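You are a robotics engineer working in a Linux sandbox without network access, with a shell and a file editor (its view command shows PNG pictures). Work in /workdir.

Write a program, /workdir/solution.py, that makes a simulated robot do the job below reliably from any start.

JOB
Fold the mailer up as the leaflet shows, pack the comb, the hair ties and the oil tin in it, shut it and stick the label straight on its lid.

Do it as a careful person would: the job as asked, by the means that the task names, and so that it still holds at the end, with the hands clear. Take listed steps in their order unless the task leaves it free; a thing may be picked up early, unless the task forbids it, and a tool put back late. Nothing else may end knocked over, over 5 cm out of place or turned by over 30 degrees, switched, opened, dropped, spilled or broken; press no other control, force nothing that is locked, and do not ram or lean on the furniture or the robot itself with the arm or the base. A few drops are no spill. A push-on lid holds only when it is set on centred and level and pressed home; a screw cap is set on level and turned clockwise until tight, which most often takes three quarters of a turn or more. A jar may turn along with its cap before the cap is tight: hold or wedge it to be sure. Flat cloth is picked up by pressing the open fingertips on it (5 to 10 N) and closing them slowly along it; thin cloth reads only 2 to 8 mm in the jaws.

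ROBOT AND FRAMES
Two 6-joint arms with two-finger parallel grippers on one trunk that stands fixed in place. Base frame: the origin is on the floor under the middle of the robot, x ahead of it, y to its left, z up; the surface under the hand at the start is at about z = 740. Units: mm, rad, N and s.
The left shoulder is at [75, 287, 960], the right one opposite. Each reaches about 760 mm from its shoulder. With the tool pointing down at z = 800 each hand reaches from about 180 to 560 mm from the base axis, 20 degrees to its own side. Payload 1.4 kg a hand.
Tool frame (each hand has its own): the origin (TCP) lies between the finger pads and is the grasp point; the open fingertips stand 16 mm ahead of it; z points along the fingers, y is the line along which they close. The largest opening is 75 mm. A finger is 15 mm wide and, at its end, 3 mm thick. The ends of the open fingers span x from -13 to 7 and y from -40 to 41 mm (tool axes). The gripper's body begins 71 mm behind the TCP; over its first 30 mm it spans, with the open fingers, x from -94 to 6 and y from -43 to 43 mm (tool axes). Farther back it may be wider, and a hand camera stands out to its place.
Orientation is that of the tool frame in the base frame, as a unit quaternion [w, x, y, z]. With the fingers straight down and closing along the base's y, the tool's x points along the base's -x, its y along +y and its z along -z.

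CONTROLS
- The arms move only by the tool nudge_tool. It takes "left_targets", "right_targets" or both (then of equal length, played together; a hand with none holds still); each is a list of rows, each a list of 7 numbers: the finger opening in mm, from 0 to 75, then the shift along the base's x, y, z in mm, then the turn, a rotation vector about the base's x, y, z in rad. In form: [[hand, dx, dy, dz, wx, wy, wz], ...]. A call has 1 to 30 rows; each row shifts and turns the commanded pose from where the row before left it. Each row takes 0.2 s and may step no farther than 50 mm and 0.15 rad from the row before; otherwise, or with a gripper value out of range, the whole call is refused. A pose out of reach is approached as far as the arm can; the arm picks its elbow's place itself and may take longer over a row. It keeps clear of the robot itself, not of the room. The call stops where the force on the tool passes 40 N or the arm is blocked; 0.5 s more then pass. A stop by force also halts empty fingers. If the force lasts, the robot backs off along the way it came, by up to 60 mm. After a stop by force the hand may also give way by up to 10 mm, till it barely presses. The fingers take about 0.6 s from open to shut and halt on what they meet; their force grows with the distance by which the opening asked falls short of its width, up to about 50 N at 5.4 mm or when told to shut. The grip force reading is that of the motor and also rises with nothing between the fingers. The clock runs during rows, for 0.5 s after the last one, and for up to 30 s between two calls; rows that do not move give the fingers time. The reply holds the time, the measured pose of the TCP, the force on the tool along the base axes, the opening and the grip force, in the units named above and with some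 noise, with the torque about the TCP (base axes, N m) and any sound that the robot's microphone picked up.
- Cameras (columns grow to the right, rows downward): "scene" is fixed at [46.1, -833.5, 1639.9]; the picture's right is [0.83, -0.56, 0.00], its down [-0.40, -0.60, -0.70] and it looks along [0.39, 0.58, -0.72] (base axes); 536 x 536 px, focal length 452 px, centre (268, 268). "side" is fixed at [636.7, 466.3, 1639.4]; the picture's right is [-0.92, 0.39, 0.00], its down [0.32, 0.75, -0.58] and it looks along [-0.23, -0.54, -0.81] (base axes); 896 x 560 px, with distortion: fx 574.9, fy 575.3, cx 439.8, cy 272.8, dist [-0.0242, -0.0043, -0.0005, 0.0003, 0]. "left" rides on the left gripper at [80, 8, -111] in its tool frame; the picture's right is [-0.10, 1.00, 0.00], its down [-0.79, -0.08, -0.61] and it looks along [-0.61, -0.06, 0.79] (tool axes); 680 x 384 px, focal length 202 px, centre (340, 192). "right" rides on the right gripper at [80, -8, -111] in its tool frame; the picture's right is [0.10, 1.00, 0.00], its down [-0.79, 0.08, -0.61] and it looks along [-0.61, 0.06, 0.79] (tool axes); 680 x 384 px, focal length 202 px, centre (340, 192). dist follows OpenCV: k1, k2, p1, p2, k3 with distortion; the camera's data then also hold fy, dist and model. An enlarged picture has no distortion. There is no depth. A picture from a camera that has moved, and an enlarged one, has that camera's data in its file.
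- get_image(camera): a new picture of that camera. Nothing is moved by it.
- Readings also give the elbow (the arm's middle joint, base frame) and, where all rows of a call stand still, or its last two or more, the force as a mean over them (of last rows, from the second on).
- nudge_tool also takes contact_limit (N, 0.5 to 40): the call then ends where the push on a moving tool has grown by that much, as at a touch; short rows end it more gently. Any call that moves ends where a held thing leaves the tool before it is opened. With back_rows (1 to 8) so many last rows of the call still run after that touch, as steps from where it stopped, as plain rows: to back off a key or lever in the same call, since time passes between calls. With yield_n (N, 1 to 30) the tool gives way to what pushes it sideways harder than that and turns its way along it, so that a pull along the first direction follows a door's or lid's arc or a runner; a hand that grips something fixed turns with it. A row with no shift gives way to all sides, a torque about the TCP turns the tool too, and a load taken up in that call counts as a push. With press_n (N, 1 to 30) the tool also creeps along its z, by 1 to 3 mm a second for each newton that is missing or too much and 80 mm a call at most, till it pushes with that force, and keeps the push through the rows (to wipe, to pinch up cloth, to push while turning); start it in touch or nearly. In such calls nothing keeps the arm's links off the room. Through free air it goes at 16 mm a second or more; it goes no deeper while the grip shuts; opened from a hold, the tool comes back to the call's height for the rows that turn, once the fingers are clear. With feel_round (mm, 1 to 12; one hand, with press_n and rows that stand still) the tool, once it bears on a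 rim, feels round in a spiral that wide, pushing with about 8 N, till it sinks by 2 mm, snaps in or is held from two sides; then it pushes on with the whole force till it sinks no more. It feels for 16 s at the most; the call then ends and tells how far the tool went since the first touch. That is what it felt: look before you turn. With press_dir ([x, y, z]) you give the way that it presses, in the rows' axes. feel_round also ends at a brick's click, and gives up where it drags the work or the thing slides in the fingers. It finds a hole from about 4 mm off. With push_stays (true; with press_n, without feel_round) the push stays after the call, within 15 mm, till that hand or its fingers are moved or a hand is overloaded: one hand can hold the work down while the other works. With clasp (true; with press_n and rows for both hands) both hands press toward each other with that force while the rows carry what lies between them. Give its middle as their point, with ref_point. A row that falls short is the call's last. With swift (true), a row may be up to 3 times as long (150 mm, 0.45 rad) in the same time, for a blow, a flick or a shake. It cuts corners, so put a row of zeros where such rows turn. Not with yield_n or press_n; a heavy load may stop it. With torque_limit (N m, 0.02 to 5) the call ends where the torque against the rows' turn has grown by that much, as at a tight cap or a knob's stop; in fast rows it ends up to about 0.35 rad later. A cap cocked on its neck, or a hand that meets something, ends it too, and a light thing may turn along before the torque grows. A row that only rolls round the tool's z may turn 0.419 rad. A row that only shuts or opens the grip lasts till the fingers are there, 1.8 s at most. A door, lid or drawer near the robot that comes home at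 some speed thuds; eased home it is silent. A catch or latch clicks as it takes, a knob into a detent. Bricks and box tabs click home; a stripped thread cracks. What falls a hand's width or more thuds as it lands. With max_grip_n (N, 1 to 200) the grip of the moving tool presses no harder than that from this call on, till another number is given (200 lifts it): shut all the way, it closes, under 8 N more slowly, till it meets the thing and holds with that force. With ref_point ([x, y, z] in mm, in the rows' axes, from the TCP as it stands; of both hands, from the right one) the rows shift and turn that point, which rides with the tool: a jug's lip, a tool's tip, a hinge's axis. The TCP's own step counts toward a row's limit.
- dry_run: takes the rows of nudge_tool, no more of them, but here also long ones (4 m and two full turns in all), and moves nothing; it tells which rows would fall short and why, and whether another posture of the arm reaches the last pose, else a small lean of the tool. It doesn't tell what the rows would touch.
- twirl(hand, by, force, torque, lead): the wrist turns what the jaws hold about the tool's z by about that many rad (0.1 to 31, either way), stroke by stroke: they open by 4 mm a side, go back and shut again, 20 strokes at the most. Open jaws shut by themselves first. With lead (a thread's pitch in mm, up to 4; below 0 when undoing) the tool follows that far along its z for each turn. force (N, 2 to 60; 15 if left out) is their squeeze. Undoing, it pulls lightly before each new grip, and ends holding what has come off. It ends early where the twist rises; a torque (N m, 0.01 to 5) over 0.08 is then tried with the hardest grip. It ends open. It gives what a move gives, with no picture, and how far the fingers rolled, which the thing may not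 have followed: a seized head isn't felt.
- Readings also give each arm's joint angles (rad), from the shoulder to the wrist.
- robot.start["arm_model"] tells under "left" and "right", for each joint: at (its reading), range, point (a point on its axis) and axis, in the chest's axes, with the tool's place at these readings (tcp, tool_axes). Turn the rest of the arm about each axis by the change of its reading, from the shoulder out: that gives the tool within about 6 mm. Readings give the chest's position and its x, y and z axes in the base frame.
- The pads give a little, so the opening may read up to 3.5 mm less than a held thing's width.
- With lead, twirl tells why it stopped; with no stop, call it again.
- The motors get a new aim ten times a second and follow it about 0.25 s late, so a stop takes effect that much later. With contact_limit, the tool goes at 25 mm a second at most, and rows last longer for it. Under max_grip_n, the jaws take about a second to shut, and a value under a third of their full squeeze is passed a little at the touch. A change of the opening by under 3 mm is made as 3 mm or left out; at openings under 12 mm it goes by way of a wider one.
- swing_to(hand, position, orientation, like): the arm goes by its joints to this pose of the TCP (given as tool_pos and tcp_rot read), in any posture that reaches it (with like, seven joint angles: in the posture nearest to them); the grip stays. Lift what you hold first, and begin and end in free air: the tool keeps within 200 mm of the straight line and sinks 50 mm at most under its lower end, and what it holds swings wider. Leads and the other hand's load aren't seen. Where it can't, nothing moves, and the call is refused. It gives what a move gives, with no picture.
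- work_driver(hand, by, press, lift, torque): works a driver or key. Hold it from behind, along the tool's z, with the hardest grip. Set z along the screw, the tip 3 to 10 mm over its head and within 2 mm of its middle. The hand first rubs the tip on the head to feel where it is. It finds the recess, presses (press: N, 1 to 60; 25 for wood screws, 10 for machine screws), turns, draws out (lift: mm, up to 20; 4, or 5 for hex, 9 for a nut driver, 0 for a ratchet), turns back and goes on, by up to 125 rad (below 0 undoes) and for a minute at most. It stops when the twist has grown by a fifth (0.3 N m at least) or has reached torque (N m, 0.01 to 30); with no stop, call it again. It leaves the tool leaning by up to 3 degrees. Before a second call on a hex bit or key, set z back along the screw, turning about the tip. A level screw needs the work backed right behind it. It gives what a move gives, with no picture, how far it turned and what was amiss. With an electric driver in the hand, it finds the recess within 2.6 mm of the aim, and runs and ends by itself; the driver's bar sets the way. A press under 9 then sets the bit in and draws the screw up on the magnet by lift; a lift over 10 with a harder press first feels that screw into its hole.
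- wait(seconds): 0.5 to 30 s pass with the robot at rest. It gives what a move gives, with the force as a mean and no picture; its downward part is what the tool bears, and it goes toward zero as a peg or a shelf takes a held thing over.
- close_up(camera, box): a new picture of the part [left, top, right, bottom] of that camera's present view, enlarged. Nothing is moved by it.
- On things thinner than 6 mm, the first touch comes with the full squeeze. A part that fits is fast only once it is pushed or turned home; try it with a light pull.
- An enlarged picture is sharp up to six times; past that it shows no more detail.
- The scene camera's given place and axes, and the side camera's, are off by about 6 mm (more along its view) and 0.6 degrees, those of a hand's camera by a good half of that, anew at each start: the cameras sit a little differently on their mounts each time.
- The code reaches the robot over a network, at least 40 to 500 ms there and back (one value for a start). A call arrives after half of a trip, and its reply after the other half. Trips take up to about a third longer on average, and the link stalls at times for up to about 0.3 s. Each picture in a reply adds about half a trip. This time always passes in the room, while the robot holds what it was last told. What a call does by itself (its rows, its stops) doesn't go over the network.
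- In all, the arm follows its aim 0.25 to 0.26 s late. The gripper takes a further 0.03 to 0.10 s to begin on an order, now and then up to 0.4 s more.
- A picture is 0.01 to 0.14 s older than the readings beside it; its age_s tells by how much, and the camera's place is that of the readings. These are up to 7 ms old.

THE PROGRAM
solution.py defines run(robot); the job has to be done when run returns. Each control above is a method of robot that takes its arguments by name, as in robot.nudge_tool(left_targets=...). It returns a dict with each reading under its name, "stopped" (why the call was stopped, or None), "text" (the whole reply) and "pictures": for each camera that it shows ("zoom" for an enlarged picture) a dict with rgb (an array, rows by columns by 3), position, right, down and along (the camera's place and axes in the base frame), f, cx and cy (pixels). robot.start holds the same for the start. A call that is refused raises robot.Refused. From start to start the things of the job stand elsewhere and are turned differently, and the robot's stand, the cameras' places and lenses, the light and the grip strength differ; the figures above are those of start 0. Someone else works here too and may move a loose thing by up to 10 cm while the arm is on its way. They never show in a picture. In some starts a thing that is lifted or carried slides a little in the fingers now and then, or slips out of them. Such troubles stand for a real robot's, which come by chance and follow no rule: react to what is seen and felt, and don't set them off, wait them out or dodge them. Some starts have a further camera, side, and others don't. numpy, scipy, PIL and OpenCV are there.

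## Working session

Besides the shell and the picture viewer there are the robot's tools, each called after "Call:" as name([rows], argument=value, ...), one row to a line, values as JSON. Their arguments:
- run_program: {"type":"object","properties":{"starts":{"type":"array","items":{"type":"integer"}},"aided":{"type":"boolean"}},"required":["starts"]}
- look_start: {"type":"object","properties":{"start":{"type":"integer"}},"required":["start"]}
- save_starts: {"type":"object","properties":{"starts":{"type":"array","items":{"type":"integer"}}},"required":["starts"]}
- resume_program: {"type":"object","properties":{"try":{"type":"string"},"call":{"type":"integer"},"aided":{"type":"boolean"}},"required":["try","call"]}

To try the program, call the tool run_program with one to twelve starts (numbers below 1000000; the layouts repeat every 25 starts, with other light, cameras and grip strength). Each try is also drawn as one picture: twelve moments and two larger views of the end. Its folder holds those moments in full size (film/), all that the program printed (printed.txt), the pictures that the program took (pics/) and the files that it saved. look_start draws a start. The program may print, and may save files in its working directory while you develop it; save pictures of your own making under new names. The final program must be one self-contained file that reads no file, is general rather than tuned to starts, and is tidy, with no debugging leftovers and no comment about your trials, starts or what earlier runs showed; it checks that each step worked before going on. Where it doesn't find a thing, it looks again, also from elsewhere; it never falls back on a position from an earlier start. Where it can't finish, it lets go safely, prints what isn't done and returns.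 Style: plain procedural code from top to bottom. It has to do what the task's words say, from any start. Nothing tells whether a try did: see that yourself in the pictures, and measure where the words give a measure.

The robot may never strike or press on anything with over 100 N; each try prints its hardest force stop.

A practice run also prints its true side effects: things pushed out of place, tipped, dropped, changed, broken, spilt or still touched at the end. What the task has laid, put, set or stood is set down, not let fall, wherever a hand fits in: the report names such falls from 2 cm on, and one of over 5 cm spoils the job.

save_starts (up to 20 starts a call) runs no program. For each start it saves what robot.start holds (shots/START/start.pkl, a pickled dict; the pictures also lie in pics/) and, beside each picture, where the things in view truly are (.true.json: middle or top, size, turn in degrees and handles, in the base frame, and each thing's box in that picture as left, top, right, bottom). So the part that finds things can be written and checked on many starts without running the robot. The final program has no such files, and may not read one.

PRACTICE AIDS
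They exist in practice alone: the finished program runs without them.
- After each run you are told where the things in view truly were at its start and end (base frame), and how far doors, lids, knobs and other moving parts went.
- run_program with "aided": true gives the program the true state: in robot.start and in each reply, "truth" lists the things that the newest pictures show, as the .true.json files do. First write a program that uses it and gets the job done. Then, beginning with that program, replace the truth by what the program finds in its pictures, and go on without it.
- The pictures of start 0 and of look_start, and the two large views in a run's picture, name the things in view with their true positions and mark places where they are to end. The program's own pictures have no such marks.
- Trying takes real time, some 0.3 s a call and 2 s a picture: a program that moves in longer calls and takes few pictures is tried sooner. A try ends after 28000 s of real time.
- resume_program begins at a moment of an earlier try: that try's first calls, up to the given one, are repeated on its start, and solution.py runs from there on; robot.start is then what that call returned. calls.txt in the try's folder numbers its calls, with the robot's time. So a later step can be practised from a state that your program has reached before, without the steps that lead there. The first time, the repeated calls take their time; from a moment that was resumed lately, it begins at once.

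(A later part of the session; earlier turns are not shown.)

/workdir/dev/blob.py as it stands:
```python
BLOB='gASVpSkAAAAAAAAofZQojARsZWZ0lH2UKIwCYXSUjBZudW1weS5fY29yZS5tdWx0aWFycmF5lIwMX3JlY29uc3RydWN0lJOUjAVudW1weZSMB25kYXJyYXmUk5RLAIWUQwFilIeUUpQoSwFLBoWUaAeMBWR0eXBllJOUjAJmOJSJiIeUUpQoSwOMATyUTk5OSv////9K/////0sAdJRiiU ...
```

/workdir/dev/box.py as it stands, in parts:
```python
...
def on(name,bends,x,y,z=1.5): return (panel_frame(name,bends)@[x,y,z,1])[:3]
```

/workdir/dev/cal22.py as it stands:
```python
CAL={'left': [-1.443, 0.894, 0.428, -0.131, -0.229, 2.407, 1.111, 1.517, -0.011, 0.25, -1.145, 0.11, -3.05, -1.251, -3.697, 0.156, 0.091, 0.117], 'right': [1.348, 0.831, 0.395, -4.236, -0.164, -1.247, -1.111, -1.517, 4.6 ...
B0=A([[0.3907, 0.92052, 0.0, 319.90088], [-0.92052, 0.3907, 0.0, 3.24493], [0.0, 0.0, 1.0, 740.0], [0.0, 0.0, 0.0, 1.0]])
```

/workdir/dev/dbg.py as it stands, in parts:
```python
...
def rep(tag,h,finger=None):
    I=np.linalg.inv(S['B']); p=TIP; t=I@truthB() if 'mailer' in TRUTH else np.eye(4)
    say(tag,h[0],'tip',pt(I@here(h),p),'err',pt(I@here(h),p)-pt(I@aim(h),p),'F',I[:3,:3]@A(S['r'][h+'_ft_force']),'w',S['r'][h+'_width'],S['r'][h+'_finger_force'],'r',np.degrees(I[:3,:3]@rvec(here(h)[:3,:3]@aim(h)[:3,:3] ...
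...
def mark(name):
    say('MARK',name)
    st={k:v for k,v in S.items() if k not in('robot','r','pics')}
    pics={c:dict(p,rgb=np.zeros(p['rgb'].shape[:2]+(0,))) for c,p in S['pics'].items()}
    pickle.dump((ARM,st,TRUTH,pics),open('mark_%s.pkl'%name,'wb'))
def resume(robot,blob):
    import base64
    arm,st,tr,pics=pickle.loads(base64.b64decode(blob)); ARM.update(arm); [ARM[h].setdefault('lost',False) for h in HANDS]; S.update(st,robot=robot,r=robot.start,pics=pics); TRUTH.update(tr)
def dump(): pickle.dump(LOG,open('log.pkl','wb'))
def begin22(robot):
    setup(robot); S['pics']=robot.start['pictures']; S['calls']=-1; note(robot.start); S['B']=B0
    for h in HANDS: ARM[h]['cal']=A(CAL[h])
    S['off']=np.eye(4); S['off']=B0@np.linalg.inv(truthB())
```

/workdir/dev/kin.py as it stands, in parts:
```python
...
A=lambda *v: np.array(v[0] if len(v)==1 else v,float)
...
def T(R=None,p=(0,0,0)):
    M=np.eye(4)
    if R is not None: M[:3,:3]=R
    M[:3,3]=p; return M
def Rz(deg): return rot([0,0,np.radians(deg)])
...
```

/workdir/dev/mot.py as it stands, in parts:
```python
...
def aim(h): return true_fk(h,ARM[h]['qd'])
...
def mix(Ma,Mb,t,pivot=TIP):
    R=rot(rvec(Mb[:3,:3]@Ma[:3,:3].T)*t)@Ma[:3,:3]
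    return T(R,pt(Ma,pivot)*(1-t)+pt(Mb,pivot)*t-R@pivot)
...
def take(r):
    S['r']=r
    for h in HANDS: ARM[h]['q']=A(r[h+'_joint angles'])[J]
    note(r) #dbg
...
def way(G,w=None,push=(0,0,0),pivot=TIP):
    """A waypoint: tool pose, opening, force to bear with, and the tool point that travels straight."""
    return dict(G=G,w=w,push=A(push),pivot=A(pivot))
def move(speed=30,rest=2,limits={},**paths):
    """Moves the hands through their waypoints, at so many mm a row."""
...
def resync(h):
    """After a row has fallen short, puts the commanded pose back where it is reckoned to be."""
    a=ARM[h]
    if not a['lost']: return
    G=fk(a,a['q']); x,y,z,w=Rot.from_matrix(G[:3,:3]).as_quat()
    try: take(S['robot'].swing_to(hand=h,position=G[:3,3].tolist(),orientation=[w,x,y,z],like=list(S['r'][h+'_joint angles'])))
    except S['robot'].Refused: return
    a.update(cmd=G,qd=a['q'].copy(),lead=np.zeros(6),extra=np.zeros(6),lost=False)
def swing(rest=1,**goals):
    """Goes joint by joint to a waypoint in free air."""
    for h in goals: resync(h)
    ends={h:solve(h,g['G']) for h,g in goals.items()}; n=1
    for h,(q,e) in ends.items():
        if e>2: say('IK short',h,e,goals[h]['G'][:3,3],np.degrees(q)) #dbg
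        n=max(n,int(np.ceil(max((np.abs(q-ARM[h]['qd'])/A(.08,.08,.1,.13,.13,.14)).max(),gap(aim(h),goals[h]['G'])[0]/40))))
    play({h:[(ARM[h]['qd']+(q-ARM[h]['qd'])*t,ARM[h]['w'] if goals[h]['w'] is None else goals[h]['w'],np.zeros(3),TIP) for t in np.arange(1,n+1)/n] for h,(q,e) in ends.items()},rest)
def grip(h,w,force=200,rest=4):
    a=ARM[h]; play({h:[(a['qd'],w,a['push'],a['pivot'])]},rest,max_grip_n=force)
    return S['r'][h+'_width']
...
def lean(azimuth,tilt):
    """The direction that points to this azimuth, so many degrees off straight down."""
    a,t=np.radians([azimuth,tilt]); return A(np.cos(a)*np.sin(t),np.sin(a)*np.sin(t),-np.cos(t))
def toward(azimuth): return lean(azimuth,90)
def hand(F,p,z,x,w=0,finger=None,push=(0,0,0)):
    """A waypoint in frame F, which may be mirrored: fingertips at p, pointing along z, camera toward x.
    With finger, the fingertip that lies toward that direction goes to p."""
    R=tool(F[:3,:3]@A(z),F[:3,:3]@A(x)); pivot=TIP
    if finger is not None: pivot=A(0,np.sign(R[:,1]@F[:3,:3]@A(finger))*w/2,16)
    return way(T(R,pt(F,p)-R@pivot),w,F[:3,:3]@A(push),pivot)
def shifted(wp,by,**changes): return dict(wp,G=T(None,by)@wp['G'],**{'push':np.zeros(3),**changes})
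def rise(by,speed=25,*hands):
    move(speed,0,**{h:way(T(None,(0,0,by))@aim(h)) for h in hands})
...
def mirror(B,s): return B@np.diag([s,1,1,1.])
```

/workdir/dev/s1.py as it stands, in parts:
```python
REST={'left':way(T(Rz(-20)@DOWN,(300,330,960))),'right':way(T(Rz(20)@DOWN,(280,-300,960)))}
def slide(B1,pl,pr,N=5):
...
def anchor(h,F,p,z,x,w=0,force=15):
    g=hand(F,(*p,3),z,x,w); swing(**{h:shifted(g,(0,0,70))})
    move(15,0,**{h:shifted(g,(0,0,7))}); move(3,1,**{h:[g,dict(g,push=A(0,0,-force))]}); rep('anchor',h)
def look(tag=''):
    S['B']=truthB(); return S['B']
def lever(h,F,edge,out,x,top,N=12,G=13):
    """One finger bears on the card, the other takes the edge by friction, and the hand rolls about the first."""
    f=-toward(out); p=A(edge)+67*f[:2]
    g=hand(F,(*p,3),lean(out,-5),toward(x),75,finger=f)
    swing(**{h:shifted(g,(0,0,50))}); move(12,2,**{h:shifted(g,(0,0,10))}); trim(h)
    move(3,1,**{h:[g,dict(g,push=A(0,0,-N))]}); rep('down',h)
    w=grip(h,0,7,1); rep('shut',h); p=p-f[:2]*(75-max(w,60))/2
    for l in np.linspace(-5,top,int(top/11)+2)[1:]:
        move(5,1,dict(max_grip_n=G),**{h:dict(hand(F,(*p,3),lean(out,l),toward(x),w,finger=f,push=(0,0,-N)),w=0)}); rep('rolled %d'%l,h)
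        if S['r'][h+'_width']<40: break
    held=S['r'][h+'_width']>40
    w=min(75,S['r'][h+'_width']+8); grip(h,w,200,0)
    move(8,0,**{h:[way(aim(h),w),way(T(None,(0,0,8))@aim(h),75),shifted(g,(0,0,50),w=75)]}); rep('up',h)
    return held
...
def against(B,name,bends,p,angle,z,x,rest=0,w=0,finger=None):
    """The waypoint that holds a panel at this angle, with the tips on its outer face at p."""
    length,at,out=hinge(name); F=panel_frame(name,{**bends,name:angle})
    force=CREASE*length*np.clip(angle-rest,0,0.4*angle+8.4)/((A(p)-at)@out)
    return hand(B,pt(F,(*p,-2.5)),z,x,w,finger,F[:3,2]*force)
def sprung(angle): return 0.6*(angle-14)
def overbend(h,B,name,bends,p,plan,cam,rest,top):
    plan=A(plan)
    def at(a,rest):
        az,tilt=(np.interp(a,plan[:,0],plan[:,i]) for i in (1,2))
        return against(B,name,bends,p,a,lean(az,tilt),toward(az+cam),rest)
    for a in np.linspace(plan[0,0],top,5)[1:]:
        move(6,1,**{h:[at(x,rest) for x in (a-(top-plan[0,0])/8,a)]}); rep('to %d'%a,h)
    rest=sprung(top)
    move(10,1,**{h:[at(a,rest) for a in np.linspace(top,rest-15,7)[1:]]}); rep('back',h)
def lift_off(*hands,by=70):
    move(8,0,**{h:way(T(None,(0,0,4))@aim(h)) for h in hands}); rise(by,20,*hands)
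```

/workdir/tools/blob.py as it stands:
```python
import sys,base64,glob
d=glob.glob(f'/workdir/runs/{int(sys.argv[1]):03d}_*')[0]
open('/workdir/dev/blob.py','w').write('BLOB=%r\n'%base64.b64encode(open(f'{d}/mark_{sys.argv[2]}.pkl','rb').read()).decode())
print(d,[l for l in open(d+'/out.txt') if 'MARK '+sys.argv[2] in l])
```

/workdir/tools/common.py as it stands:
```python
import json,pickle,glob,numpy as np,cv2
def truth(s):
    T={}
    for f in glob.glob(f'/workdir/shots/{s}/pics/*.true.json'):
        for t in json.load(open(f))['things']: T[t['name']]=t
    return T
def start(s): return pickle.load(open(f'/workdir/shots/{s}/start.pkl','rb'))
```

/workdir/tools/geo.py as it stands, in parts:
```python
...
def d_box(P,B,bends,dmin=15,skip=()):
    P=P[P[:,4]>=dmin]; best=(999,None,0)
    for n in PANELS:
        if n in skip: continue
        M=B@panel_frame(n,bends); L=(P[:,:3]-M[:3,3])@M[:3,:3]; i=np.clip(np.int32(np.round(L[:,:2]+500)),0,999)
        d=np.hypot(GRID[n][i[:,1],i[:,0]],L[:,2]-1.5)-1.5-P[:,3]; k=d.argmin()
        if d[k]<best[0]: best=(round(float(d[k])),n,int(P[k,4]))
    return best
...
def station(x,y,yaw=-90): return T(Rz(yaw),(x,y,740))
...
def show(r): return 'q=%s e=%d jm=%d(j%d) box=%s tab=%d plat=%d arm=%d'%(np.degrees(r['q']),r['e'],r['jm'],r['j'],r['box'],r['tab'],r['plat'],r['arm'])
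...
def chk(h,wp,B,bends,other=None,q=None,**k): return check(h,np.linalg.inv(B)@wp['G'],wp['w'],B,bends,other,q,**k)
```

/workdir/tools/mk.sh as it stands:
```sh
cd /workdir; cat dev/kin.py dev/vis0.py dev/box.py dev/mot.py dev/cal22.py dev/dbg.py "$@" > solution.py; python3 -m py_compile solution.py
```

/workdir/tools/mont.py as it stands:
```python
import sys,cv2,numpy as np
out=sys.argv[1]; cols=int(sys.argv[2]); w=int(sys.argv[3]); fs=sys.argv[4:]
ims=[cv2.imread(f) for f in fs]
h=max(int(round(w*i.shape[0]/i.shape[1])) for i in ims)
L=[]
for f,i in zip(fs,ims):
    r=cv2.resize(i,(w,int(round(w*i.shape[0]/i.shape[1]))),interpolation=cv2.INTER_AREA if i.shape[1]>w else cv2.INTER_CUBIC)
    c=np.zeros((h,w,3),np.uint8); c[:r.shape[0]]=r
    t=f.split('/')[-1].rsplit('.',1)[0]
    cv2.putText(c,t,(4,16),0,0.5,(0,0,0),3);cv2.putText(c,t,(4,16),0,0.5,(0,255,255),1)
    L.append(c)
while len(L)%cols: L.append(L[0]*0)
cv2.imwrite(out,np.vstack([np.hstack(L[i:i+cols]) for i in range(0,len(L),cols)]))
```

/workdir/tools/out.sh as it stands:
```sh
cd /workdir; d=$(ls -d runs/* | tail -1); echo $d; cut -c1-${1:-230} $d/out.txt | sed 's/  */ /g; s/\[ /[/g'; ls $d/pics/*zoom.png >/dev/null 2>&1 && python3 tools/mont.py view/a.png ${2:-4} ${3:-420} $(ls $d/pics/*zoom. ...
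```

View /workdir/view/a.png

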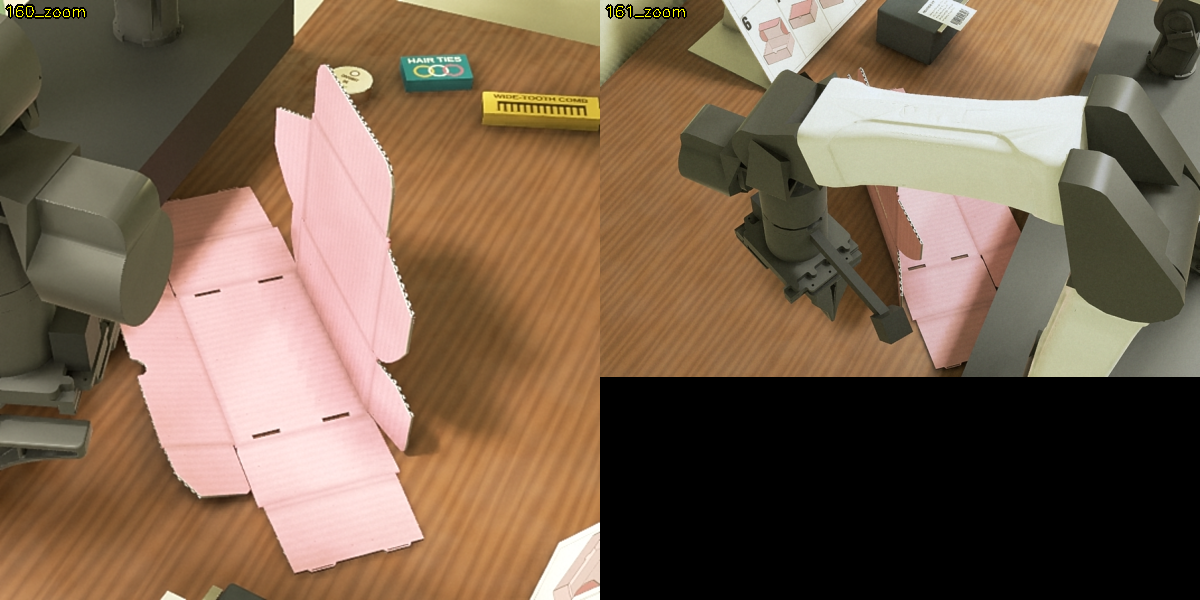

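```bash
cd /workdir/tools; cat > t5.py <<'E'
from geo import *
for st in ((390,20,-90),(370,20,-90),(370,30,-70)):
  B=station(*st); print(st); b={'back':88}
  for h,s in (('left',-1),('right',1)):
    r=chk(h,hand(mirror(B,s),(140,-10,3),lean(180,15),toward(0)),B,{'back':88,'front':20}); print('drag',h,show(r))
  for p,az,t,cam in (((-50,20),12,35,180),((-50,20),12,35,0),((-50,20),15,45,0),((-60,20),15,45,-90)):
    an=chk('left',hand(B,(*p,3),lean(az,t),toward(cam)),B,b); print('anchor',p,az,t,cam,show(an),[d_box(an['P'],B,{'back':88,'front':th},15,skip=('base',))[0] for th in(90,120,150)])
  an=chk('left',hand(B,(-50,20,3),lean(12,35),toward(180)),B,b)
  for az in(110,130):
    for cam in (-90,90,180):
      out=[]
      for th,t in ((17,42),(45,45),(90,45),(120,35),(150,25)):
        b={'back':88,'front':th}; r=chk('right',hand(B,on('front',b,40,-116,-2),lean(az,t),toward(az+cam)),B,b,an['P']); out.append((r['e'],r['jm'],r['box'][0],r['plat'],r['arm']))
      print(az,cam,out)
E
python3 t5.py | cut -c1-170
```

```text
(390, 20, -90)
drag left q=[ 23.  32. 116.  25.  76. -66.] e=0 jm=52(j6) box=(2, ('wing', -1), 200) tab=19 plat=178 arm=999
drag right q=[ 29.  35. 112.  26.  77. -60.] e=0 jm=58(j6) box=(3, 'flap', 200) tab=19 plat=178 arm=999
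anchor (-50, 20) 12 35 180 q=[ 27.  35. 119.   3.  63. -60.] e=0 jm=56(j3) box=(-14, 'flap', 200) tab=14 plat=191 arm=999 [-14, -14, -14]
anchor (-50, 20) 12 35 0 q=[ 15.  42. 122.  -2.  59. 108.] e=0 jm=10(j6) box=(-6, ('wing', -1), 200) tab=0 plat=196 arm=999 [-6, -6, -6]
anchor (-50, 20) 15 45 0 q=[ 13.  46. 127. -17.  51. 106.] e=0 jm=12(j6) box=(-1, ('outer', -1), 42) tab=-22 plat=173 arm=999 [-1, -1, -1]
anchor (-60, 20) 15 45 -90 q=[ 14.  43. 117.  -6.  52.  27.] e=0 jm=50(j5) box=(-9, ('wing', -1), 111) tab=11 plat=129 arm=999 [-9, -9, -9]
110 -90 [(0, 36, 7, -9, 100), (0, 35, 7, 2, 93), (0, 38, 12, 41, 55), (0, 49, 15, 78, 17), (0, 57, 18, 111, 4)]
110 90 [(12, 0, 2, -19, 103), (3, 0, 4, 4, 95), (0, 6, 8, 45, 64), (0, 8, 12, 88, 49), (0, 11, 16, 122, 40)]
110 180 [(0, 32, 7, -19, 66), (0, 32, 8, -19, 63), (0, 37, 12, 12, 47), (0, 51, 15, 49, 26), (0, 66, 5, 84, 10)]
130 -90 [(0, 24, 3, -7, 102), (0, 23, 4, 0, 97), (0, 27, 9, 31, 65), (0, 38, 13, 67, 38), (0, 36, 17, 97, 10)]
130 90 [(0, 16, 2, -16, 102), (0, 16, 1, 3, 97), (0, 23, 2, 40, 67), (0, 31, 7, 79, 53), (0, 33, 3, 109, 39)]
130 180 [(0, 27, 3, -10, 70), (0, 26, 4, 1, 74), (0, 33, 10, 41, 51), (0, 48, 13, 77, 28), (0, 64, 1, 109, 5)]
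(370, 20, -90)
drag left q=[ 24.  30. 122.  23.  76. -65.] e=0 jm=53(j6) box=(2, ('wing', -1), 200) tab=19 plat=158 arm=999
drag right q=[ 30.  32. 117.  23.  77. -59.] e=0 jm=58(j3) box=(3, 'flap', 200) tab=19 plat=158 arm=999
anchor (-50, 20) 12 35 180 q=[ 28.  32. 124.  -0.  64. -59.] e=0 jm=51(j3) box=(-13, 'flap', 200) tab=14 plat=171 arm=999 [-13, -13, -13]
anchor (-50, 20) 12 35 0 q=[ 16.  40. 128.  -5.  60. 109.] e=0 jm=9(j6) box=(-7, ('wing', -1), 200) tab=0 plat=176 arm=999 [-7, -7, -7]
anchor (-50, 20) 15 45 0 q=[ 14.  44. 132. -21.  52. 107.] e=0 jm=11(j6) box=(-1, ('outer', -1), 42) tab=-22 plat=154 arm=999 [-1, -1, -1]
anchor (-60, 20) 15 45 -90 q=[ 15.  40. 123. -10.  52.  28.] e=0 jm=50(j5) box=(-9, ('wing', -1), 111) tab=11 plat=109 arm=999 [-9, -9, -9]
110 -90 [(0, 35, 7, -25, 100), (0, 34, 7, -5, 93), (0, 36, 12, 21, 55), (0, 46, 15, 58, 17), (0, 58, 18, 91, 4)]
110 90 [(27, 0, 3, -19, 106), (17, 0, 3, -4, 97), (0, 3, 8, 32, 64), (0, 6, 12, 71, 49), (0, 8, 16, 104, 40)]
110 180 [(0, 30, 7, -19, 66), (0, 30, 8, -19, 63), (0, 35, 12, -8, 47), (0, 48, 15, 30, 26), (0, 62, 5, 64, 10)]
130 -90 [(0, 22, 3, -24, 102), (0, 21, 4, -5, 97), (0, 25, 9, 11, 65), (0, 37, 13, 47, 38), (0, 38, 17, 77, 10)]
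130 90 [(0, 14, 2, -16, 102), (0, 13, 1, 3, 97), (0, 20, 2, 28, 67), (0, 29, 7, 63, 53), (0, 31, 3, 91, 39)]
130 180 [(0, 24, 3, -19, 70), (0, 24, 4, -19, 74), (0, 30, 10, 21, 51), (0, 45, 13, 57, 28), (0, 60, 1, 89, 5)]
(370, 30, -70)
drag left q=[ 29.  22. 135.  12.  80. -40.] e=0 jm=40(j3) box=(4, 'flap', 200) tab=19 plat=103 arm=999
drag right q=[ 29.  42. 100.  37.  75. -81.] e=0 jm=37(j6) box=(0, ('wing', 1), 200) tab=19 plat=184 arm=999
anchor (-50, 20) 12 35 180 q=[ 32.  27. 135. -14.  75. -37.] e=0 jm=40(j3) box=(3, 'back', 68) tab=14 plat=141 arm=999 [3, -1, 1]
anchor (-50, 20) 12 35 0 q=[ 20.  35. 146. -29.  69. 118.] e=54 jm=0(j6) box=(-12, ('wing', -1), 200) tab=-4 plat=111 arm=999 [-12, -12, -12]
anchor (-50, 20) 15 45 0 q=[ 18.  43. 151. -53.  65. 118.] e=48 jm=0(j6) box=(-1, ('back ear', -1), 68) tab=-26 plat=74 arm=999 [-1, -1, -1]
anchor (-60, 20) 15 45 -90 q=[ 17.  34. 143. -36.  64.  50.] e=0 jm=32(j3) box=(-9, ('wing', -1), 111) tab=11 plat=65 arm=999 [-9, -9, -9]
110 -90 [(0, 18, 7, -6, 100), (0, 18, 7, 0, 93), (0, 25, 12, 28, 55), (0, 39, 15, 62, 17), (0, 37, 18, 92, 4)]
110 90 [(0, 12, 3, -17, 101), (0, 12, 4, 3, 95), (0, 21, 8, 38, 64), (0, 31, 12, 75, 49), (0, 32, 16, 104, 40)]
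110 180 [(0, 21, 7, -9, 66), (0, 22, 8, 1, 63), (0, 31, 12, 38, 47), (0, 48, 15, 72, 26), (0, 65, 5, 103, 10)]
130 -90 [(0, 12, 3, 0, 102), (0, 12, 4, 0, 97), (0, 20, 9, 35, 65), (0, 17, 13, 67, 38), (0, 15, 17, 93, 10)]
130 90 [(0, 18, 2, -16, 102), (0, 19, 1, 5, 97), (0, 29, 2, 44, 67), (0, 44, 7, 78, 53), (0, 53, 3, 103, 39)]
130 180 [(0, 21, 3, 32, 70), (0, 22, 4, 43, 74), (0, 32, 10, 80, 51), (0, 49, 13, 112, 28), (0, 66, 1, 139, 5)]
```

```bash
cd /workdir/tools; cat > t5.py <<'E'
from geo import *
for st in ((350,60,-55),(365,60,-55)):
  B=station(*st); print(st); b={}
  for p,az,t,cam in (((20,45),-60,30,180),((20,45),-60,30,-150),((20,45),-45,30,135)):
    an=chk('left',hand(B,(*p,3),lean(az,t),toward(cam)),B,b); print('anchor',p,az,t,cam,show(an),[d_box(an['P'],B,{'front':th},15,skip=('base','back'))[0] for th in(90,120,150)])
  an=chk('left',hand(B,(20,45,3),lean(-60,30),toward(-150)),B,b)
  for az in(90,105):
    for cam in (-90,90):
      out=[]
      for th,t in ((17,45),(45,50),(90,50),(120,40),(150,25)):
        b={'front':th}; r=chk('right',hand(B,on('front',b,40,-116,-2),lean(az,t),toward(az+cam)),B,b,an['P']); out.append((r['e'],r['jm'],r['box'][0],r['tab'],r['plat'],r['arm']))
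      print(az,cam,out)
  print('P1')
  b={'front':87}
  for p,az,t,cam in (((60,0),180,35,-90),((60,0),180,35,90),((60,-10),180,35,0),((130,0),180,25,-90),((130,0),180,25,0)):
    an=chk('right',hand(B,(*p,3),lean(az,t),toward(cam)),B,b); print('anchor',p,az,t,cam,show(an),[d_box(an['P'],B,{'front':87,'back':th},15,skip=('base',))[0] for th in(60,75,90)])
  an2=chk('right',hand(B,(205,0,3),lean(0,0),toward(-90),55),B,b); print('anchor2',show(an2),[d_box(an2['P'],B,{'front':87,'back':th},30,skip=(('inner',1),('top',1)))[0] for th in(60,90,120,140,150)])
  for th,az,t in ((45,-50,65),(75,-55,60),(90,-50,55),(110,-45,45),(130,-45,35),(150,-45,25)):
    b={'back':th,'front':87}; p=on('back',b,35,116,-2)
    print(th,show(chk('left',hand(B,p,lean(az,t),toward(az-90)),B,b,an2['P'])))
E
python3 t5.py | cut -c1-190
```

```text
(350, 60, -55)
anchor (20, 45) -60 30 180 q=[ 24.  53.  83.  45.  60. -28.] e=0 jm=43(j4) box=(12, 'back', 18) tab=15 plat=203 arm=999 [39, 39, 39]
anchor (20, 45) -60 30 -150 q=[22. 56. 80. 46. 60. -4.] e=0 jm=42(j4) box=(13, 'back', 18) tab=16 plat=179 arm=999 [36, 36, 36]
anchor (20, 45) -45 30 135 q=[ 27.  40. 105.  25.  61. -70.] e=0 jm=48(j6) box=(13, 'back', 18) tab=16 plat=189 arm=999 [54, 41, 33]
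90 -90 [(0, 21, 8, 23, -13, 155), (0, 20, 9, 46, 0, 146), (0, 27, 14, 65, 24, 103), (0, 41, 17, 63, 53, 78), (0, 47, 19, 47, 84, 48)]
90 90 [(0, 12, 8, 23, -19, 154), (0, 11, 9, 46, -6, 145), (0, 20, 14, 65, 25, 103), (0, 21, 17, 63, 61, 77), (0, 22, 19, 47, 98, 50)]
105 -90 [(0, 14, 7, 23, -5, 155), (0, 13, 8, 46, 0, 146), (0, 21, 13, 65, 24, 104), (0, 31, 16, 63, 53, 79), (0, 31, 19, 47, 81, 51)]
105 90 [(0, 14, 4, 23, -19, 155), (0, 13, 5, 46, -6, 146), (0, 22, 10, 65, 28, 104), (0, 37, 14, 63, 61, 79), (0, 38, 17, 47, 93, 51)]
P1
anchor (60, 0) 180 35 -90 q=[31. 66. 61. 56. 55. -5.] e=0 jm=32(j4) box=(11, 'base', 18) tab=14 plat=188 arm=999 [1, -10, -17]
anchor (60, 0) 180 35 90 q=[ 28.  48. 101.  36.  55. 118.] e=192 jm=0(j6) box=(-6, ('front ear', 1), 111) tab=14 plat=159 arm=999 [-6, -6, -6]
anchor (60, -10) 180 35 0 q=[ 35.  50.  87.  43.  55. -90.] e=0 jm=28(j6) box=(5, ('front ear', 1), 68) tab=14 plat=161 arm=999 [5, 5, -17]
anchor (130, 0) 180 25 -90 q=[ 26.  66.  57.  61.  65. -10.] e=0 jm=27(j4) box=(14, ('outer', 1), 18) tab=17 plat=218 arm=999 [9, 3, 4]
anchor (130, 0) 180 25 0 q=[ 30.  52.  81.  50.  65. -95.] e=0 jm=23(j6) box=(14, ('outer', 1), 18) tab=17 plat=198 arm=999 [14, 14, 6]
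anchor2 q=[26. 63. 60. 58. 90. -9.] e=0 jm=30(j4) box=(18, ('top', 1), 18) tab=21 plat=231 arm=999 [25, 14, 12, 15, 17]
45 q=[  7.  74.  54.  67.  26. -18.] e=0 jm=21(j4) box=(-19, ('wing', -1), 130) tab=27 plat=224 arm=124
75 q=[ 11.  68.  59.  68.  31. -18.] e=0 jm=20(j4) box=(5, 'lid', 18) tab=51 plat=221 arm=99
90 q=[13. 57. 78. 49. 35. -4.] e=0 jm=33(j5) box=(7, 'lid', 18) tab=61 plat=196 arm=94
110 q=[17. 47. 91. 35. 45. 10.] e=0 jm=43(j5) box=(9, 'lid', 18) tab=65 plat=170 arm=82
130 q=[22. 44. 94. 34. 56. 15.] e=0 jm=54(j5) box=(13, 'lid', 18) tab=59 plat=154 arm=65
150 q=[27. 44. 94. 35. 66. 19.] e=0 jm=53(j4) box=(16, 'back', 18) tab=47 plat=140 arm=51
(365, 60, -55)
anchor (20, 45) -60 30 180 q=[ 23.  56.  77.  48.  60. -29.] e=0 jm=40(j4) box=(12, 'back', 18) tab=15 plat=218 arm=999 [39, 39, 39]
anchor (20, 45) -60 30 -150 q=[21. 59. 74. 49. 60. -5.] e=0 jm=39(j4) box=(13, 'back', 18) tab=16 plat=194 arm=999 [36, 36, 36]
anchor (20, 45) -45 30 135 q=[ 26.  42. 101.  28.  61. -71.] e=0 jm=47(j6) box=(13, 'back', 18) tab=16 plat=204 arm=999 [54, 41, 33]
90 -90 [(0, 22, 8, 23, -1, 155), (0, 21, 9, 46, 7, 146), (0, 29, 14, 65, 39, 103), (0, 43, 17, 63, 68, 78), (0, 45, 19, 47, 99, 48)]
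90 90 [(0, 14, 8, 23, -10, 155), (0, 13, 9, 46, 0, 145), (0, 22, 14, 65, 37, 103), (0, 23, 17, 63, 74, 77), (0, 23, 19, 47, 112, 50)]
105 -90 [(0, 16, 7, 23, 0, 155), (0, 15, 8, 46, 7, 146), (0, 23, 13, 65, 39, 104), (0, 30, 16, 63, 68, 79), (0, 29, 19, 47, 96, 51)]
105 90 [(0, 17, 4, 23, -8, 155), (0, 16, 5, 46, 2, 146), (0, 25, 10, 65, 39, 104), (0, 39, 14, 63, 74, 79), (0, 39, 17, 47, 107, 51)]
P1
anchor (60, 0) 180 35 -90 q=[30. 70. 53. 61. 55. -6.] e=0 jm=27(j4) box=(11, 'base', 18) tab=14 plat=203 arm=999 [1, -9, -17]
anchor (60, 0) 180 35 90 q=[ 27.  50.  96.  39.  55. 118.] e=188 jm=0(j6) box=(-6, ('front ear', 1), 111) tab=14 plat=173 arm=999 [-6, -6, -6]
anchor (60, -10) 180 35 0 q=[ 34.  53.  82.  46.  55. -91.] e=0 jm=27(j6) box=(5, ('front ear', 1), 68) tab=14 plat=176 arm=999 [5, 5, -17]
anchor (130, 0) 180 25 -90 q=[ 25.  71.  47.  66.  65. -11.] e=0 jm=22(j4) box=(14, ('outer', 1), 18) tab=17 plat=217 arm=999 [9, 3, 4]
anchor (130, 0) 180 25 0 q=[ 29.  55.  75.  53.  65. -96.] e=0 jm=22(j6) box=(14, ('outer', 1), 18) tab=17 plat=213 arm=999 [14, 14, 7]
anchor2 q=[ 25.  67.  51.  62.  90. -10.] e=0 jm=26(j4) box=(18, ('top', 1), 18) tab=21 plat=227 arm=999 [25, 14, 12, 15, 17]
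45 q=[  7.  79.  43.  74.  26. -18.] e=0 jm=14(j4) box=(-19, ('wing', -1), 130) tab=27 plat=211 arm=124
75 q=[ 11.  73.  49.  74.  31. -18.] e=0 jm=14(j4) box=(5, 'lid', 18) tab=51 plat=225 arm=99
90 q=[12. 60. 71. 53. 35. -5.] e=0 jm=33(j5) box=(7, 'lid', 18) tab=61 plat=211 arm=94
110 q=[16. 50. 86. 38. 45.  9.] e=0 jm=43(j5) box=(9, 'lid', 18) tab=65 plat=184 arm=82
130 q=[21. 47. 89. 37. 56. 14.] e=0 jm=51(j4) box=(13, 'lid', 18) tab=59 plat=169 arm=65
150 q=[26. 46. 89. 38. 66. 18.] e=0 jm=50(j4) box=(16, 'back', 18) tab=47 plat=154 arm=51
```

```bash
cd /workdir; python3 - <<'E'
s=open('dev/s1.py').read()
s=s.replace("lean(out,-5)","lean(out,-4)").replace("np.linspace(-5,top","np.linspace(-4,top").replace("; rep('rolled %d'%l,h)","").replace("    held=S['r']","    rep('rolled',h); held=S['r']").replace("; rep('down',h)\n    w=grip","\n    w=grip")
s=s.replace("way(aim(h),w),way(T(None,(0,0,8))@aim(h),75),shifted(g,(0,0,50),w=75)","way(mix(aim(h),g['G'],0.15,g['pivot']),w,pivot=g['pivot']),shifted(g,(0,0,50),w=75)")
a=s.index('def overbend('); b=s.index('def lift_off')
s=s[:a]+'''def overbend(h,B,name,p,plan,cam,rest,top,press=0,hold=0):
    plan=A(plan)
    def at(a,rest,extra=0):
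        az,tilt=(np.interp(a,plan[:,0],plan[:,i]) for i in (1,2))
        g=against(B,name,{},p,a,lean(az,tilt),toward(az+cam),rest)
        return dict(g,push=g['push']-A(0,0,extra+0.5*np.linalg.norm(g['push'])*np.clip((a-60)/30,0,1)))
    move(6,1,**{h:[at(a,rest) for a in np.linspace(plan[0,0],top,9)]}); rep('top',h)
    if press: move(6,2,**{h:at(top+4,rest,press)}); rep('press',h)
    if hold: take(S['robot'].wait(seconds=hold)); rep('held',h)
    rest=sprung(top)
    move(10,1,**{h:[at(a,rest) for a in np.linspace(top,rest-15,7)[1:]]}); rep('back',h)
def tpose(n):
    t=TRUTH[n]; return S['off']@T(Rz(t['yaw']),(*t['centre'][:2],740))
def carry(n,width,to,tilt,yaw):
    h='left'; F=tpose(n); az=0 if F[0,0]>0 else 180
    if n=='oil tin': F=T(Rz(-10),F[:3,3]); az=0
    g=hand(F,(0,0,3),lean(az,tilt),toward(az+180),75)
    swing(left=shifted(g,(0,0,90))); move(12,3,left=g); grip(h,0,15,6); rep('got',h)
    rise(70,20,h); p=hand(T(Rz(yaw),(*to,740)),(0,0,4),lean(0,tilt),toward(180),0)
    move(left=shifted(p,(0,0,70))); move(10,2,left=p); grip(h,75); rise(90,25,h)
'''+s[b:]
open('dev/s1.py','w').write(s)
E
cat > dev/e10.py <<'E'
def run(robot):
    begin22(robot)
    swing(right=REST['right'])
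    carry('hair ties',48,(300,520),0,30); carry('oil tin',52,(220,450),0,30); carry('comb',40,(430,500),30,20)
    slide(T(Rz(-55),(365,50,740)),(-110,20),(110,-20))
    swing(right=REST['right'])
    for i in range(3):
        if lever('left',look(),(0,-124),-90,180,46): break
    anchor('left',look(),(40,40),lean(-50,30),toward(180),0,18); B=look(); mark('A')
    h='right'; plan=((20,100,38),(45,100,45),(90,100,50),(120,100,40),(150,100,25))
    def f(p): return hand(B,p,lean(100,38),toward(10),0)
    swing(right=f((65,-135,60))); move(10,1,right=[f((65,-132,12)),f((65,-120,12))]); rep('under',h)
    overbend(h,B,'front',(65,-116),plan,-90,20,100)
    overbend(h,B,'front',(65,-116),((45,100,45),)+plan[2:],-90,45,100,0,20)
    mark('B')
    overbend(h,B,'front',(65,-116),((45,100,45),)+plan[2:],-90,45,138,8,10)
    move(15,0,right=f((75,-120,100))); lift_off('left'); rep('done',h)
    swing(**REST); mark('C')
    dump()
E
tools/mk.sh dev/s1.py dev/e10.py
```

```text
(no output)
```

Call:
run_program(starts=[22], aided=true)

```text
start 22: the program ran to its end; ended at 196 s after 63 calls; force stops 0; side effects: none; picture: runs/032_start22/film.png
truly, at the start (base frame, mm): mailer middle [313.0, -4.0, 741.0], turned -68.0 degrees; comb middle [619.0, 320.0, 748.0], turned 14.0 degrees; mailer inside top [317.0, -2.0, 743.0], turned -68.0 degrees; hair ties middle [435.0, 397.0, 748.0], turned 43.0 degrees; oil tin middle [360.0, 240.0, 749.0], turned -49.0 degrees; label middle [412.0, -304.0, 815.0], turned -96.0 degrees; mailer front wall middle [228.0, -37.0, 741.0], turned to 0.0 degrees (shut 90.0, open 0.0); mailer left inner wall middle [239.0, 184.0, 741.0], turned to 0.0 degrees (shut 90.0, open 0.0); mailer left back ear middle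 [352.0, 142.0, 741.0], turned to 0.0 degrees (shut 90.0, open 0.0); mailer left wall top middle [252.0, 152.0, 741.0], turned to 0.0 degrees (shut 90.0, open 0.0); mailer right front ear middle [274.0, -149.0, 741.0], turned to -0.0 degrees (shut 90.0, open 0.0); mailer left outer wall middle [265.0, 118.0, 741.0], turned to -0.0 degrees (shut 90.0, open 0.0); mailer left front ear middle [185.0, 76.0, 741.0], turned to -0.0 degrees (shut 90.0, open 0.0); mailer right outer wall middle [362.0, -125.0, 741.0], turned to -0.0 degrees (shut 90.0, open 0.0); mailer left lid wing middle [442.0, 167.0, 741.0], turned to 0.0 degrees (shut 90.0, open 0.0); mailer back wall middle [399.0, 30.0, 741.0], turned to -0.0 degrees (shut 90.0, open 0.0)
truly, at the end (base frame, mm): mailer middle [356.0, 36.0, 741.0], turned -57.0 degrees; comb middle [432.0, 490.0, 748.0], turned 19.0 degrees; mailer inside top [359.0, 38.0, 743.0], turned -57.0 degrees; hair ties middle [303.0, 512.0, 748.0], turned 29.0 degrees; oil tin middle [310.0, 293.0, 749.0], turned -47.0 degrees; label middle [412.0, -304.0, 815.0], turned -96.0 degrees; mailer left inner wall middle [247.0, 207.0, 742.0], turned to -0.0 degrees (shut 90.0, open 0.0); label feeder middle [454.0, -308.0, 777.0], turned -96.0 degrees; mailer left wall top middle [266.0, 177.0, 742.0], turned to 0.1 degrees (shut 90.0, open 0.0); mailer left back ear middle [367.0, 187.0, 742.0], turned to 0.0 degrees (shut 90.0, open 0.0); mailer left lid wing middle [450.0, 228.0, 742.0], turned to 0.0 degrees (shut 90.0, open 0.0); mailer left outer wall middle [286.0, 147.0, 742.0], turned to 0.0 degrees (shut 90.0, open 0.0); mailer right front ear middle [366.0, -101.0, 772.0], turned to -7.9 degrees (shut 90.0, open 0.0); mailer left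 front ear middle [236.0, 103.0, 772.0], turned to -7.9 degrees (shut 90.0, open 0.0); mailer right inner wall middle [465.0, -134.0, 742.0], turned to 0.0 degrees (shut 90.0, open 0.0); mailer right wall top middle [446.0, -105.0, 742.0], turned to 0.1 degrees (shut 90.0, open 0.0)
truly, parts that move: mailer front wall turns from 90 (shut) to 0 (open) degrees: 0 at the start, 0 to 143.6 on the way, 85.3 at the end; mailer left inner wall turns from 90 (shut) to 0 (open) degrees: 0 at the start, 0 to 0 on the way, -0 at the end; mailer left back ear turns from 90 (shut) to 0 (open) degrees: 0 at the start, 0 to 0 on the way, 0 at the end; mailer left wall top turns from 90 (shut) to 0 (open) degrees: 0 at the start, 0 to 0.2 on the way, 0.1 at the end; mailer right front ear turns from 90 (shut) to 0 (open) degrees: -0 at the start, -19.9 to -0 on the way, -7.9 at the end; mailer left outer wall turns from 90 (shut) to 0 (open) degrees: -0 at the start, -0 to 0.1 on the way, 0 at the end; mailer left front ear turns from 90 (shut) to 0 (open) degrees: -0 at the start, -7.9 to -0 on the way, -7.9 at the end; mailer right outer wall turns from 90 (shut) to 0 (open) degrees: -0 at the start, -0 to 0.3 on the way, 0.1 at the end
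```

```bash
cd /workdir; tools/out.sh 190 2 600
```

```text
runs/032_start22
4/12 got l tip [-328.3 263.8 0.2] err [-2.2 0.6 -2.8] F [-0.5 -0.2 3.3] w 47.2 12.1 r [-0. 0.2 0.5] B [0. 0. 0.] 
12/34 got l tip [-207.3 132.7 1. ] err [1.4 -2.1 -2.1] F [-0.6 1. 0.8] w 0.2 0.1 r [-0.3 0. -0.1] B [0. 0. 0.] 
20/56 got l tip [-182.6 405.2 4.4] err [3.2 0.3 1.4] F [-0.3 -1.2 5.1] w 39.2 11.3 r [0.4 0.1 -0. ] B [0. 0. 0.] 
27/72 down l tip [-114. 16.8 3.1] err [-4. -3.2 0.1] F [-1.6 1. 7.9] w 0.0 38.8 r [-0.3 1.1 -0. ] B [0. 0. 0.] 
27/72 down r tip [110.1 -24.3 3. ] err [0.1 -4.3 0. ] F [1.2 -0.5 7.6] w 0.0 43.7 r [-0.9 -0.5 0. ] B [0. 0. 0.] 
28/77 slid l tip [-114.2 23.1 3. ] err [-4.2 3.1 -0. ] F [-0. -3.9 7.1] w 0.0 39.2 r [0.5 1.4 0.6] B [3. -1. -2.] 
28/77 slid r tip [111.9 -7.8 3.3] err [2. 12.2 0.4] F [0.7 -6.3 3.9] w 0.0 44.0 r [2.3 -0.4 -0.1] B [3. -1. -2.] 
29/79 [366.1 47.1 740. ] -58.0
36/97 shut l tip [-0.5 -98.2 -0.5] err [-0.5 -3.8 -0.9] F [0.2 0.3 16.6] w 52.9 7.4 r [-1.6 0.1 1. ] B [-0. -6. 0.] 
41/107 rolled l tip [-0.2 -84.3 22.1] err [-0.2 -1.4 0.1] F [-1.9 -2. 13.6] w 51.5 9.5 r [0.3 1. 0.1] B [-0. -6. 0.] fw=48
43/112 up l tip [-3. -95.6 50.3] err [-3. -1.2 -0.1] F [3.7 0.9 -0.5] w 75.1 0.0 r [-0.2 0.4 -0.3] B [-0. -6. 0.] fw=19
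46/118 anchor l tip [37.8 40.2 1.9] err [-2.2 0.2 -1.1] F [-0.8 1.1 21.8] w 0.0 42.8 r [0.5 0.7 -0. ] B [0. -0. 0.] fw=19
46/118 MARK A
47/124 TEXT ["right hand out of reach, approached as far as the arm can: row 26 (row 26: the arm would meet the robot's body; short by 8.0 mm and 0.07 rad)"]
49/127 under r tip [76. -118.3 11.5] err [10.9 1.7 -0.5] F [0.5 -1.3 2.4] w 0.0 43.7 r [-1.5 0.3 -4. ] B [0. -0. 0.] fw=19
50/132 top r tip [79.7 -77.8 33.5] err [14.7 -24.7 -24.8] F [-0.5 -6.8 -3.1] w 0.0 43.7 r [-7.7 0.5 -3.8] B [1. 1. 0.] fw=62
51/135 back r tip [78.7 -108.7 28.9] err [13.6 -1.5 -3.4] F [1.5 -1.8 1.1] w 0.0 43.6 r [-2.2 0.4 -4.1] B [1. 1. 0.] fw=36
52/140 top r tip [79.2 -72.6 38.1] err [14.2 -19.4 -20.4] F [-0.8 -6. -2. ] w 0.0 43.9 r [-6.4 0.4 -3.9] B [1. 1. 0.] fw=72
53/160 held r tip [80.4 -72.1 38.2] err [15.4 -19. -20.3] F [-0.1 -4.8 -3. ] w 0.0 43.6 r [-6.8 0.3 -4. ] B [1. 1. 1.] fw=72
54/164 back r tip [76.5 -105. 32.7] err [11.5 2.1 0.3] F [0.9 0.1 2.2] w 0.0 43.5 r [-1.4 0.8 -3.8] B [1. 1. 1.] fw=41
54/164 MARK B
55/168 top r tip [75.7 -21.3 38.6] err [10.7 -2. -4. ] F [0.4 -5.8 5.5] w 0.0 43.8 r [-1.9 -0. -3.9] B [1. 1. 1.] fw=136 rfe=-2
56/170 press r tip [77.1 -19.4 32.4] err [12.1 -2.8 -7.4] F [-0.1 -3.6 12.3] w 0.0 43.5 r [-2.4 -0.9 -3.6] B [1. 1. 1.] fw=143 rfe=-16
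57/181 held r tip [77.2 -19.4 31. ] err [12.2 -2.9 -8.7] F [-0.8 -2. 9.7] w 0.0 43.2 r [-2.6 -0.8 -3.5] B [1. 1. 1.] fw=144 rfe=-20
58/185 back r tip [77.2 -92.6 45.4] err [12.1 -1.1 -3.1] F [-0.1 1.4 -2.2] w 0.0 44.3 r [-2.1 0.8 -3.7] B [1. 1. 1.] fw=85 rfe=-8
61/189 done r tip [86. -117.4 100.6] err [11. 2.6 0.6] F [-0.6 -0.2 -1.8] w 0.0 43.8 r [-0.9 0.8 -4.2] B [1. 1. 1.] fw=85 rfe=-8
63/196 MARK C
```

```bash
cd /workdir
cat > dev/e10.py <<'E'
def run(robot):
    resume(robot,BLOB); B=S['B']; resync('right')
    h='right'; plan=((40,100,45),(90,100,50),(120,100,40),(150,100,25))
    def f(p): return hand(B,p,lean(100,38),toward(10),0)
    for hold in (0,3,10,30,30,30):
        overbend(h,B,'front',(65,-116),plan,-90,45,122,0,hold)
    move(15,0,right=f((75,-120,100))); lift_off('left'); rep('done',h)
    swing(**REST); mark('C')
    dump()
E
python3 tools/blob.py 32 B; tools/mk.sh dev/blob.py dev/s1.py dev/e10.py
```

```text
/workdir/runs/032_start22 ['54/164 MARK B\n']
```

Call:
resume_program(try="032_start22", call=54, aided=true)

```text
start 22: the program ran to its end; ended at 329 s after 22 calls; force stops 0; side effects: none; picture: runs/033_start22/film.png
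truly, at the start (base frame, mm): mailer middle [313.0, -4.0, 741.0], turned -68.0 degrees; comb middle [619.0, 320.0, 748.0], turned 14.0 degrees; mailer inside top [317.0, -2.0, 743.0], turned -68.0 degrees; hair ties middle [435.0, 397.0, 748.0], turned 43.0 degrees; oil tin middle [360.0, 240.0, 749.0], turned -49.0 degrees; label middle [412.0, -304.0, 815.0], turned -96.0 degrees; mailer front wall middle [228.0, -37.0, 741.0], turned to 0.0 degrees (shut 90.0, open 0.0); mailer left inner wall middle [239.0, 184.0, 741.0], turned to 0.0 degrees (shut 90.0, open 0.0); mailer left back ear middle [352.0, 142.0, 741.0], turned to 0.0 degrees (shut 90.0, open 0.0); mailer left wall top middle [252.0, 152.0, 741.0], turned to 0.0 degrees (shut 90.0, open 0.0); mailer right front ear middle [274.0, -149.0, 741.0], turned to -0.0 degrees (shut 90.0, open 0.0); mailer left outer wall middle [265.0, 118.0, 741.0], turned to -0.0 degrees (shut 90.0, open 0.0); mailer left front ear middle [185.0, 76.0, 741.0], turned to -0.0 degrees (shut 90.0, open 0.0); mailer right outer wall middle [362.0, -125.0, 741.0], turned to -0.0 degrees (shut 90.0, open 0.0); mailer left lid wing middle [442.0, 167.0, 741.0], turned to 0.0 degrees (shut 90.0, open 0.0); mailer back wall middle [399.0, 30.0, 741.0], turned to -0.0 degrees (shut 90.0, open 0.0)
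truly, at the end (base frame, mm): mailer middle [356.0, 36.0, 741.0], turned -57.0 degrees; comb middle [432.0, 490.0, 748.0], turned 19.0 degrees; mailer inside top [359.0, 38.0, 743.0], turned -57.0 degrees; hair ties middle [303.0, 512.0, 748.0], turned 29.0 degrees; oil tin middle [310.0, 293.0, 749.0], turned -47.0 degrees; label middle [412.0, -304.0, 815.0], turned -96.0 degrees; mailer left inner wall middle [247.0, 206.0, 742.0], turned to -0.0 degrees (shut 90.0, open 0.0); label feeder middle [454.0, -308.0, 777.0], turned -96.0 degrees; mailer left wall top middle [266.0, 177.0, 742.0], turned to 0.1 degrees (shut 90.0, open 0.0); mailer left back ear middle [367.0, 187.0, 742.0], turned to 0.0 degrees (shut 90.0, open 0.0); mailer left lid wing middle [450.0, 228.0, 742.0], turned to 0.0 degrees (shut 90.0, open 0.0); mailer left outer wall middle [286.0, 146.0, 742.0], turned to 0.0 degrees (shut 90.0, open 0.0); mailer right front ear middle [364.0, -103.0, 771.0], turned to 0.0 degrees (shut 90.0, open 0.0); mailer left front ear middle [233.0, 101.0, 771.0], turned to 0.0 degrees (shut 90.0, open 0.0); mailer right inner wall middle [465.0, -134.0, 742.0], turned to -0.0 degrees (shut 90.0, open 0.0); mailer right wall top middle [446.0, -105.0, 742.0], turned to 0.1 degrees (shut 90.0, open 0.0)
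truly, parts that move: mailer front wall turns from 90 (shut) to 0 (open) degrees: 0 at the start, 0 to 123.2 on the way, 72.7 at the end; mailer left inner wall turns from 90 (shut) to 0 (open) degrees: 0 at the start, 0 to 0 on the way, -0 at the end; mailer left back ear turns from 90 (shut) to 0 (open) degrees: 0 at the start, 0 to 0 on the way, 0 at the end; mailer left wall top turns from 90 (shut) to 0 (open) degrees: 0 at the start, 0 to 0.2 on the way, 0.1 at the end; mailer right front ear turns from 90 (shut) to 0 (open) degrees: -0 at the start, -0 to -0 on the way, 0 at the end; mailer left outer wall turns from 90 (shut) to 0 (open) degrees: -0 at the start, -0 to 0.1 on the way, 0 at the end; mailer left front ear turns from 90 (shut) to 0 (open) degrees: -0 at the start, -0 to -0 on the way, 0 at the end; mailer right outer wall turns from 90 (shut) to 0 (open) degrees: -0 at the start, -0 to 0.3 on the way, 0.2 at the end
```

```bash
cd /workdir; tools/out.sh 190 2 600
```

```text
runs/033_start22
56/169 top r tip [66. -41.1 42.6] err [1. -8.9 -9.3] F [0.5 -4.2 1.7] w 0.0 43.8 r [-2.1 -0.2 0. ] B [1. 1. 1.] fw=116
57/172 back r tip [64.6 -99.3 42.2] err [-0.4 -0.5 -0.3] F [0.1 0.7 1.5] w 0.0 43.8 r [-0. 0.1 -0.1] B [1. 1. 1.] fw=58
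58/177 top r tip [62.9 -32.6 49.9] err [-2.1 -0.4 -2. ] F [0.8 -4.2 2.6] w 0.0 43.6 r [-0.1 0.3 0.4] B [1. 1. 1.] fw=121
59/181 held r tip [63.2 -32. 49.7] err [-1.8 0.2 -2.2] F [-0.9 -3.5 3.3] w 0.0 43.9 r [-0.2 0.2 0.4] B [1. 1. 1.] fw=121
60/184 back r tip [64.6 -98.9 42.4] err [-0.4 -0.1 -0.1] F [0.4 0.4 2. ] w 0.0 43.3 r [-0.1 0.1 0. ] B [1. 1. 1.] fw=69
61/188 top r tip [63.2 -30.8 51.3] err [-1.8 1.3 -0.7] F [0.3 -3.8 3. ] w 0.0 43.6 r [0.3 0.4 0.1] B [1. 1. 1.] fw=121
62/199 held r tip [63.6 -30.5 51.3] err [-1.4 1.7 -0.7] F [0.3 -3. 2.4] w 0.0 43.8 r [0.2 0.5 0.1] B [1. 1. 1.] fw=122
63/203 back r tip [64.6 -99.8 41.5] err [-0.5 -0.9 -1. ] F [-0.4 0.6 1.5] w 0.0 43.7 r [-0.1 0.1 -0.1] B [1. 1. 1.] fw=72
64/207 top r tip [62.9 -29.8 52.8] err [-2.1 2.4 0.8] F [0.1 -3.5 2.7] w 0.0 44.1 r [0.8 0.4 0.3] B [1. 1. 1.] fw=122
65/238 held r tip [62.9 -29.3 51.7] err [-2.1 2.9 -0.3] F [0.3 -2.5 3.1] w 0.0 43.8 r [0.3 0.4 0.5] B [1. 1. 1.] fw=123
66/241 back r tip [64.1 -99.9 41.8] err [-1. -1.1 -0.8] F [-0.1 1. 2.6] w 0.0 43.7 r [-0. 0.3 -0.2] B [1. 1. 1.] fw=72
67/246 top r tip [63.2 -30.5 51.4] err [-1.8 1.7 -0.5] F [1.3 -3.3 2.8] w 0.0 43.6 r [0.4 0.5 0.3] B [1. 1. 1.] fw=122
68/276 held r tip [62.8 -29.1 51.2] err [-2.2 3.1 -0.8] F [0.7 -3.3 2.1] w 0.0 43.6 r [0.3 0.5 0.3] B [1. 1. 1.] fw=123
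69/280 back r tip [63.4 -100.4 41.5] err [-1.7 -1.6 -1. ] F [0.4 0.4 2. ] w 0.0 44.1 r [-0.1 0.4 0. ] B [1. 1. 1.] fw=72
70/284 top r tip [61.7 -28.5 53.6] err [-3.3 3.7 1.6] F [0.9 -2.4 2.4] w 0.0 43.6 r [1.2 0.7 0. ] B [1. 1. 1.] fw=122
71/315 held r tip [61.8 -27.5 52.8] err [-3.2 4.7 0.9] F [0.5 -2.5 2.3] w 0.0 43.8 r [0.8 0.6 0.2] B [1. 1. 1.] fw=123
72/319 back r tip [63.5 -100.2 41.5] err [-1.5 -1.4 -1. ] F [0.4 0.6 1.8] w 0.0 43.9 r [0.1 0.1 0. ] B [1. 1. 1.] fw=73
75/324 done r tip [74.9 -121.9 99.3] err [-0.1 -1.9 -0.7] F [-0.2 -1.6 -2. ] w 0.0 43.6 r [-0.1 0.3 0.1] B [1. 1. 1.] fw=73
76/329 MARK C
```

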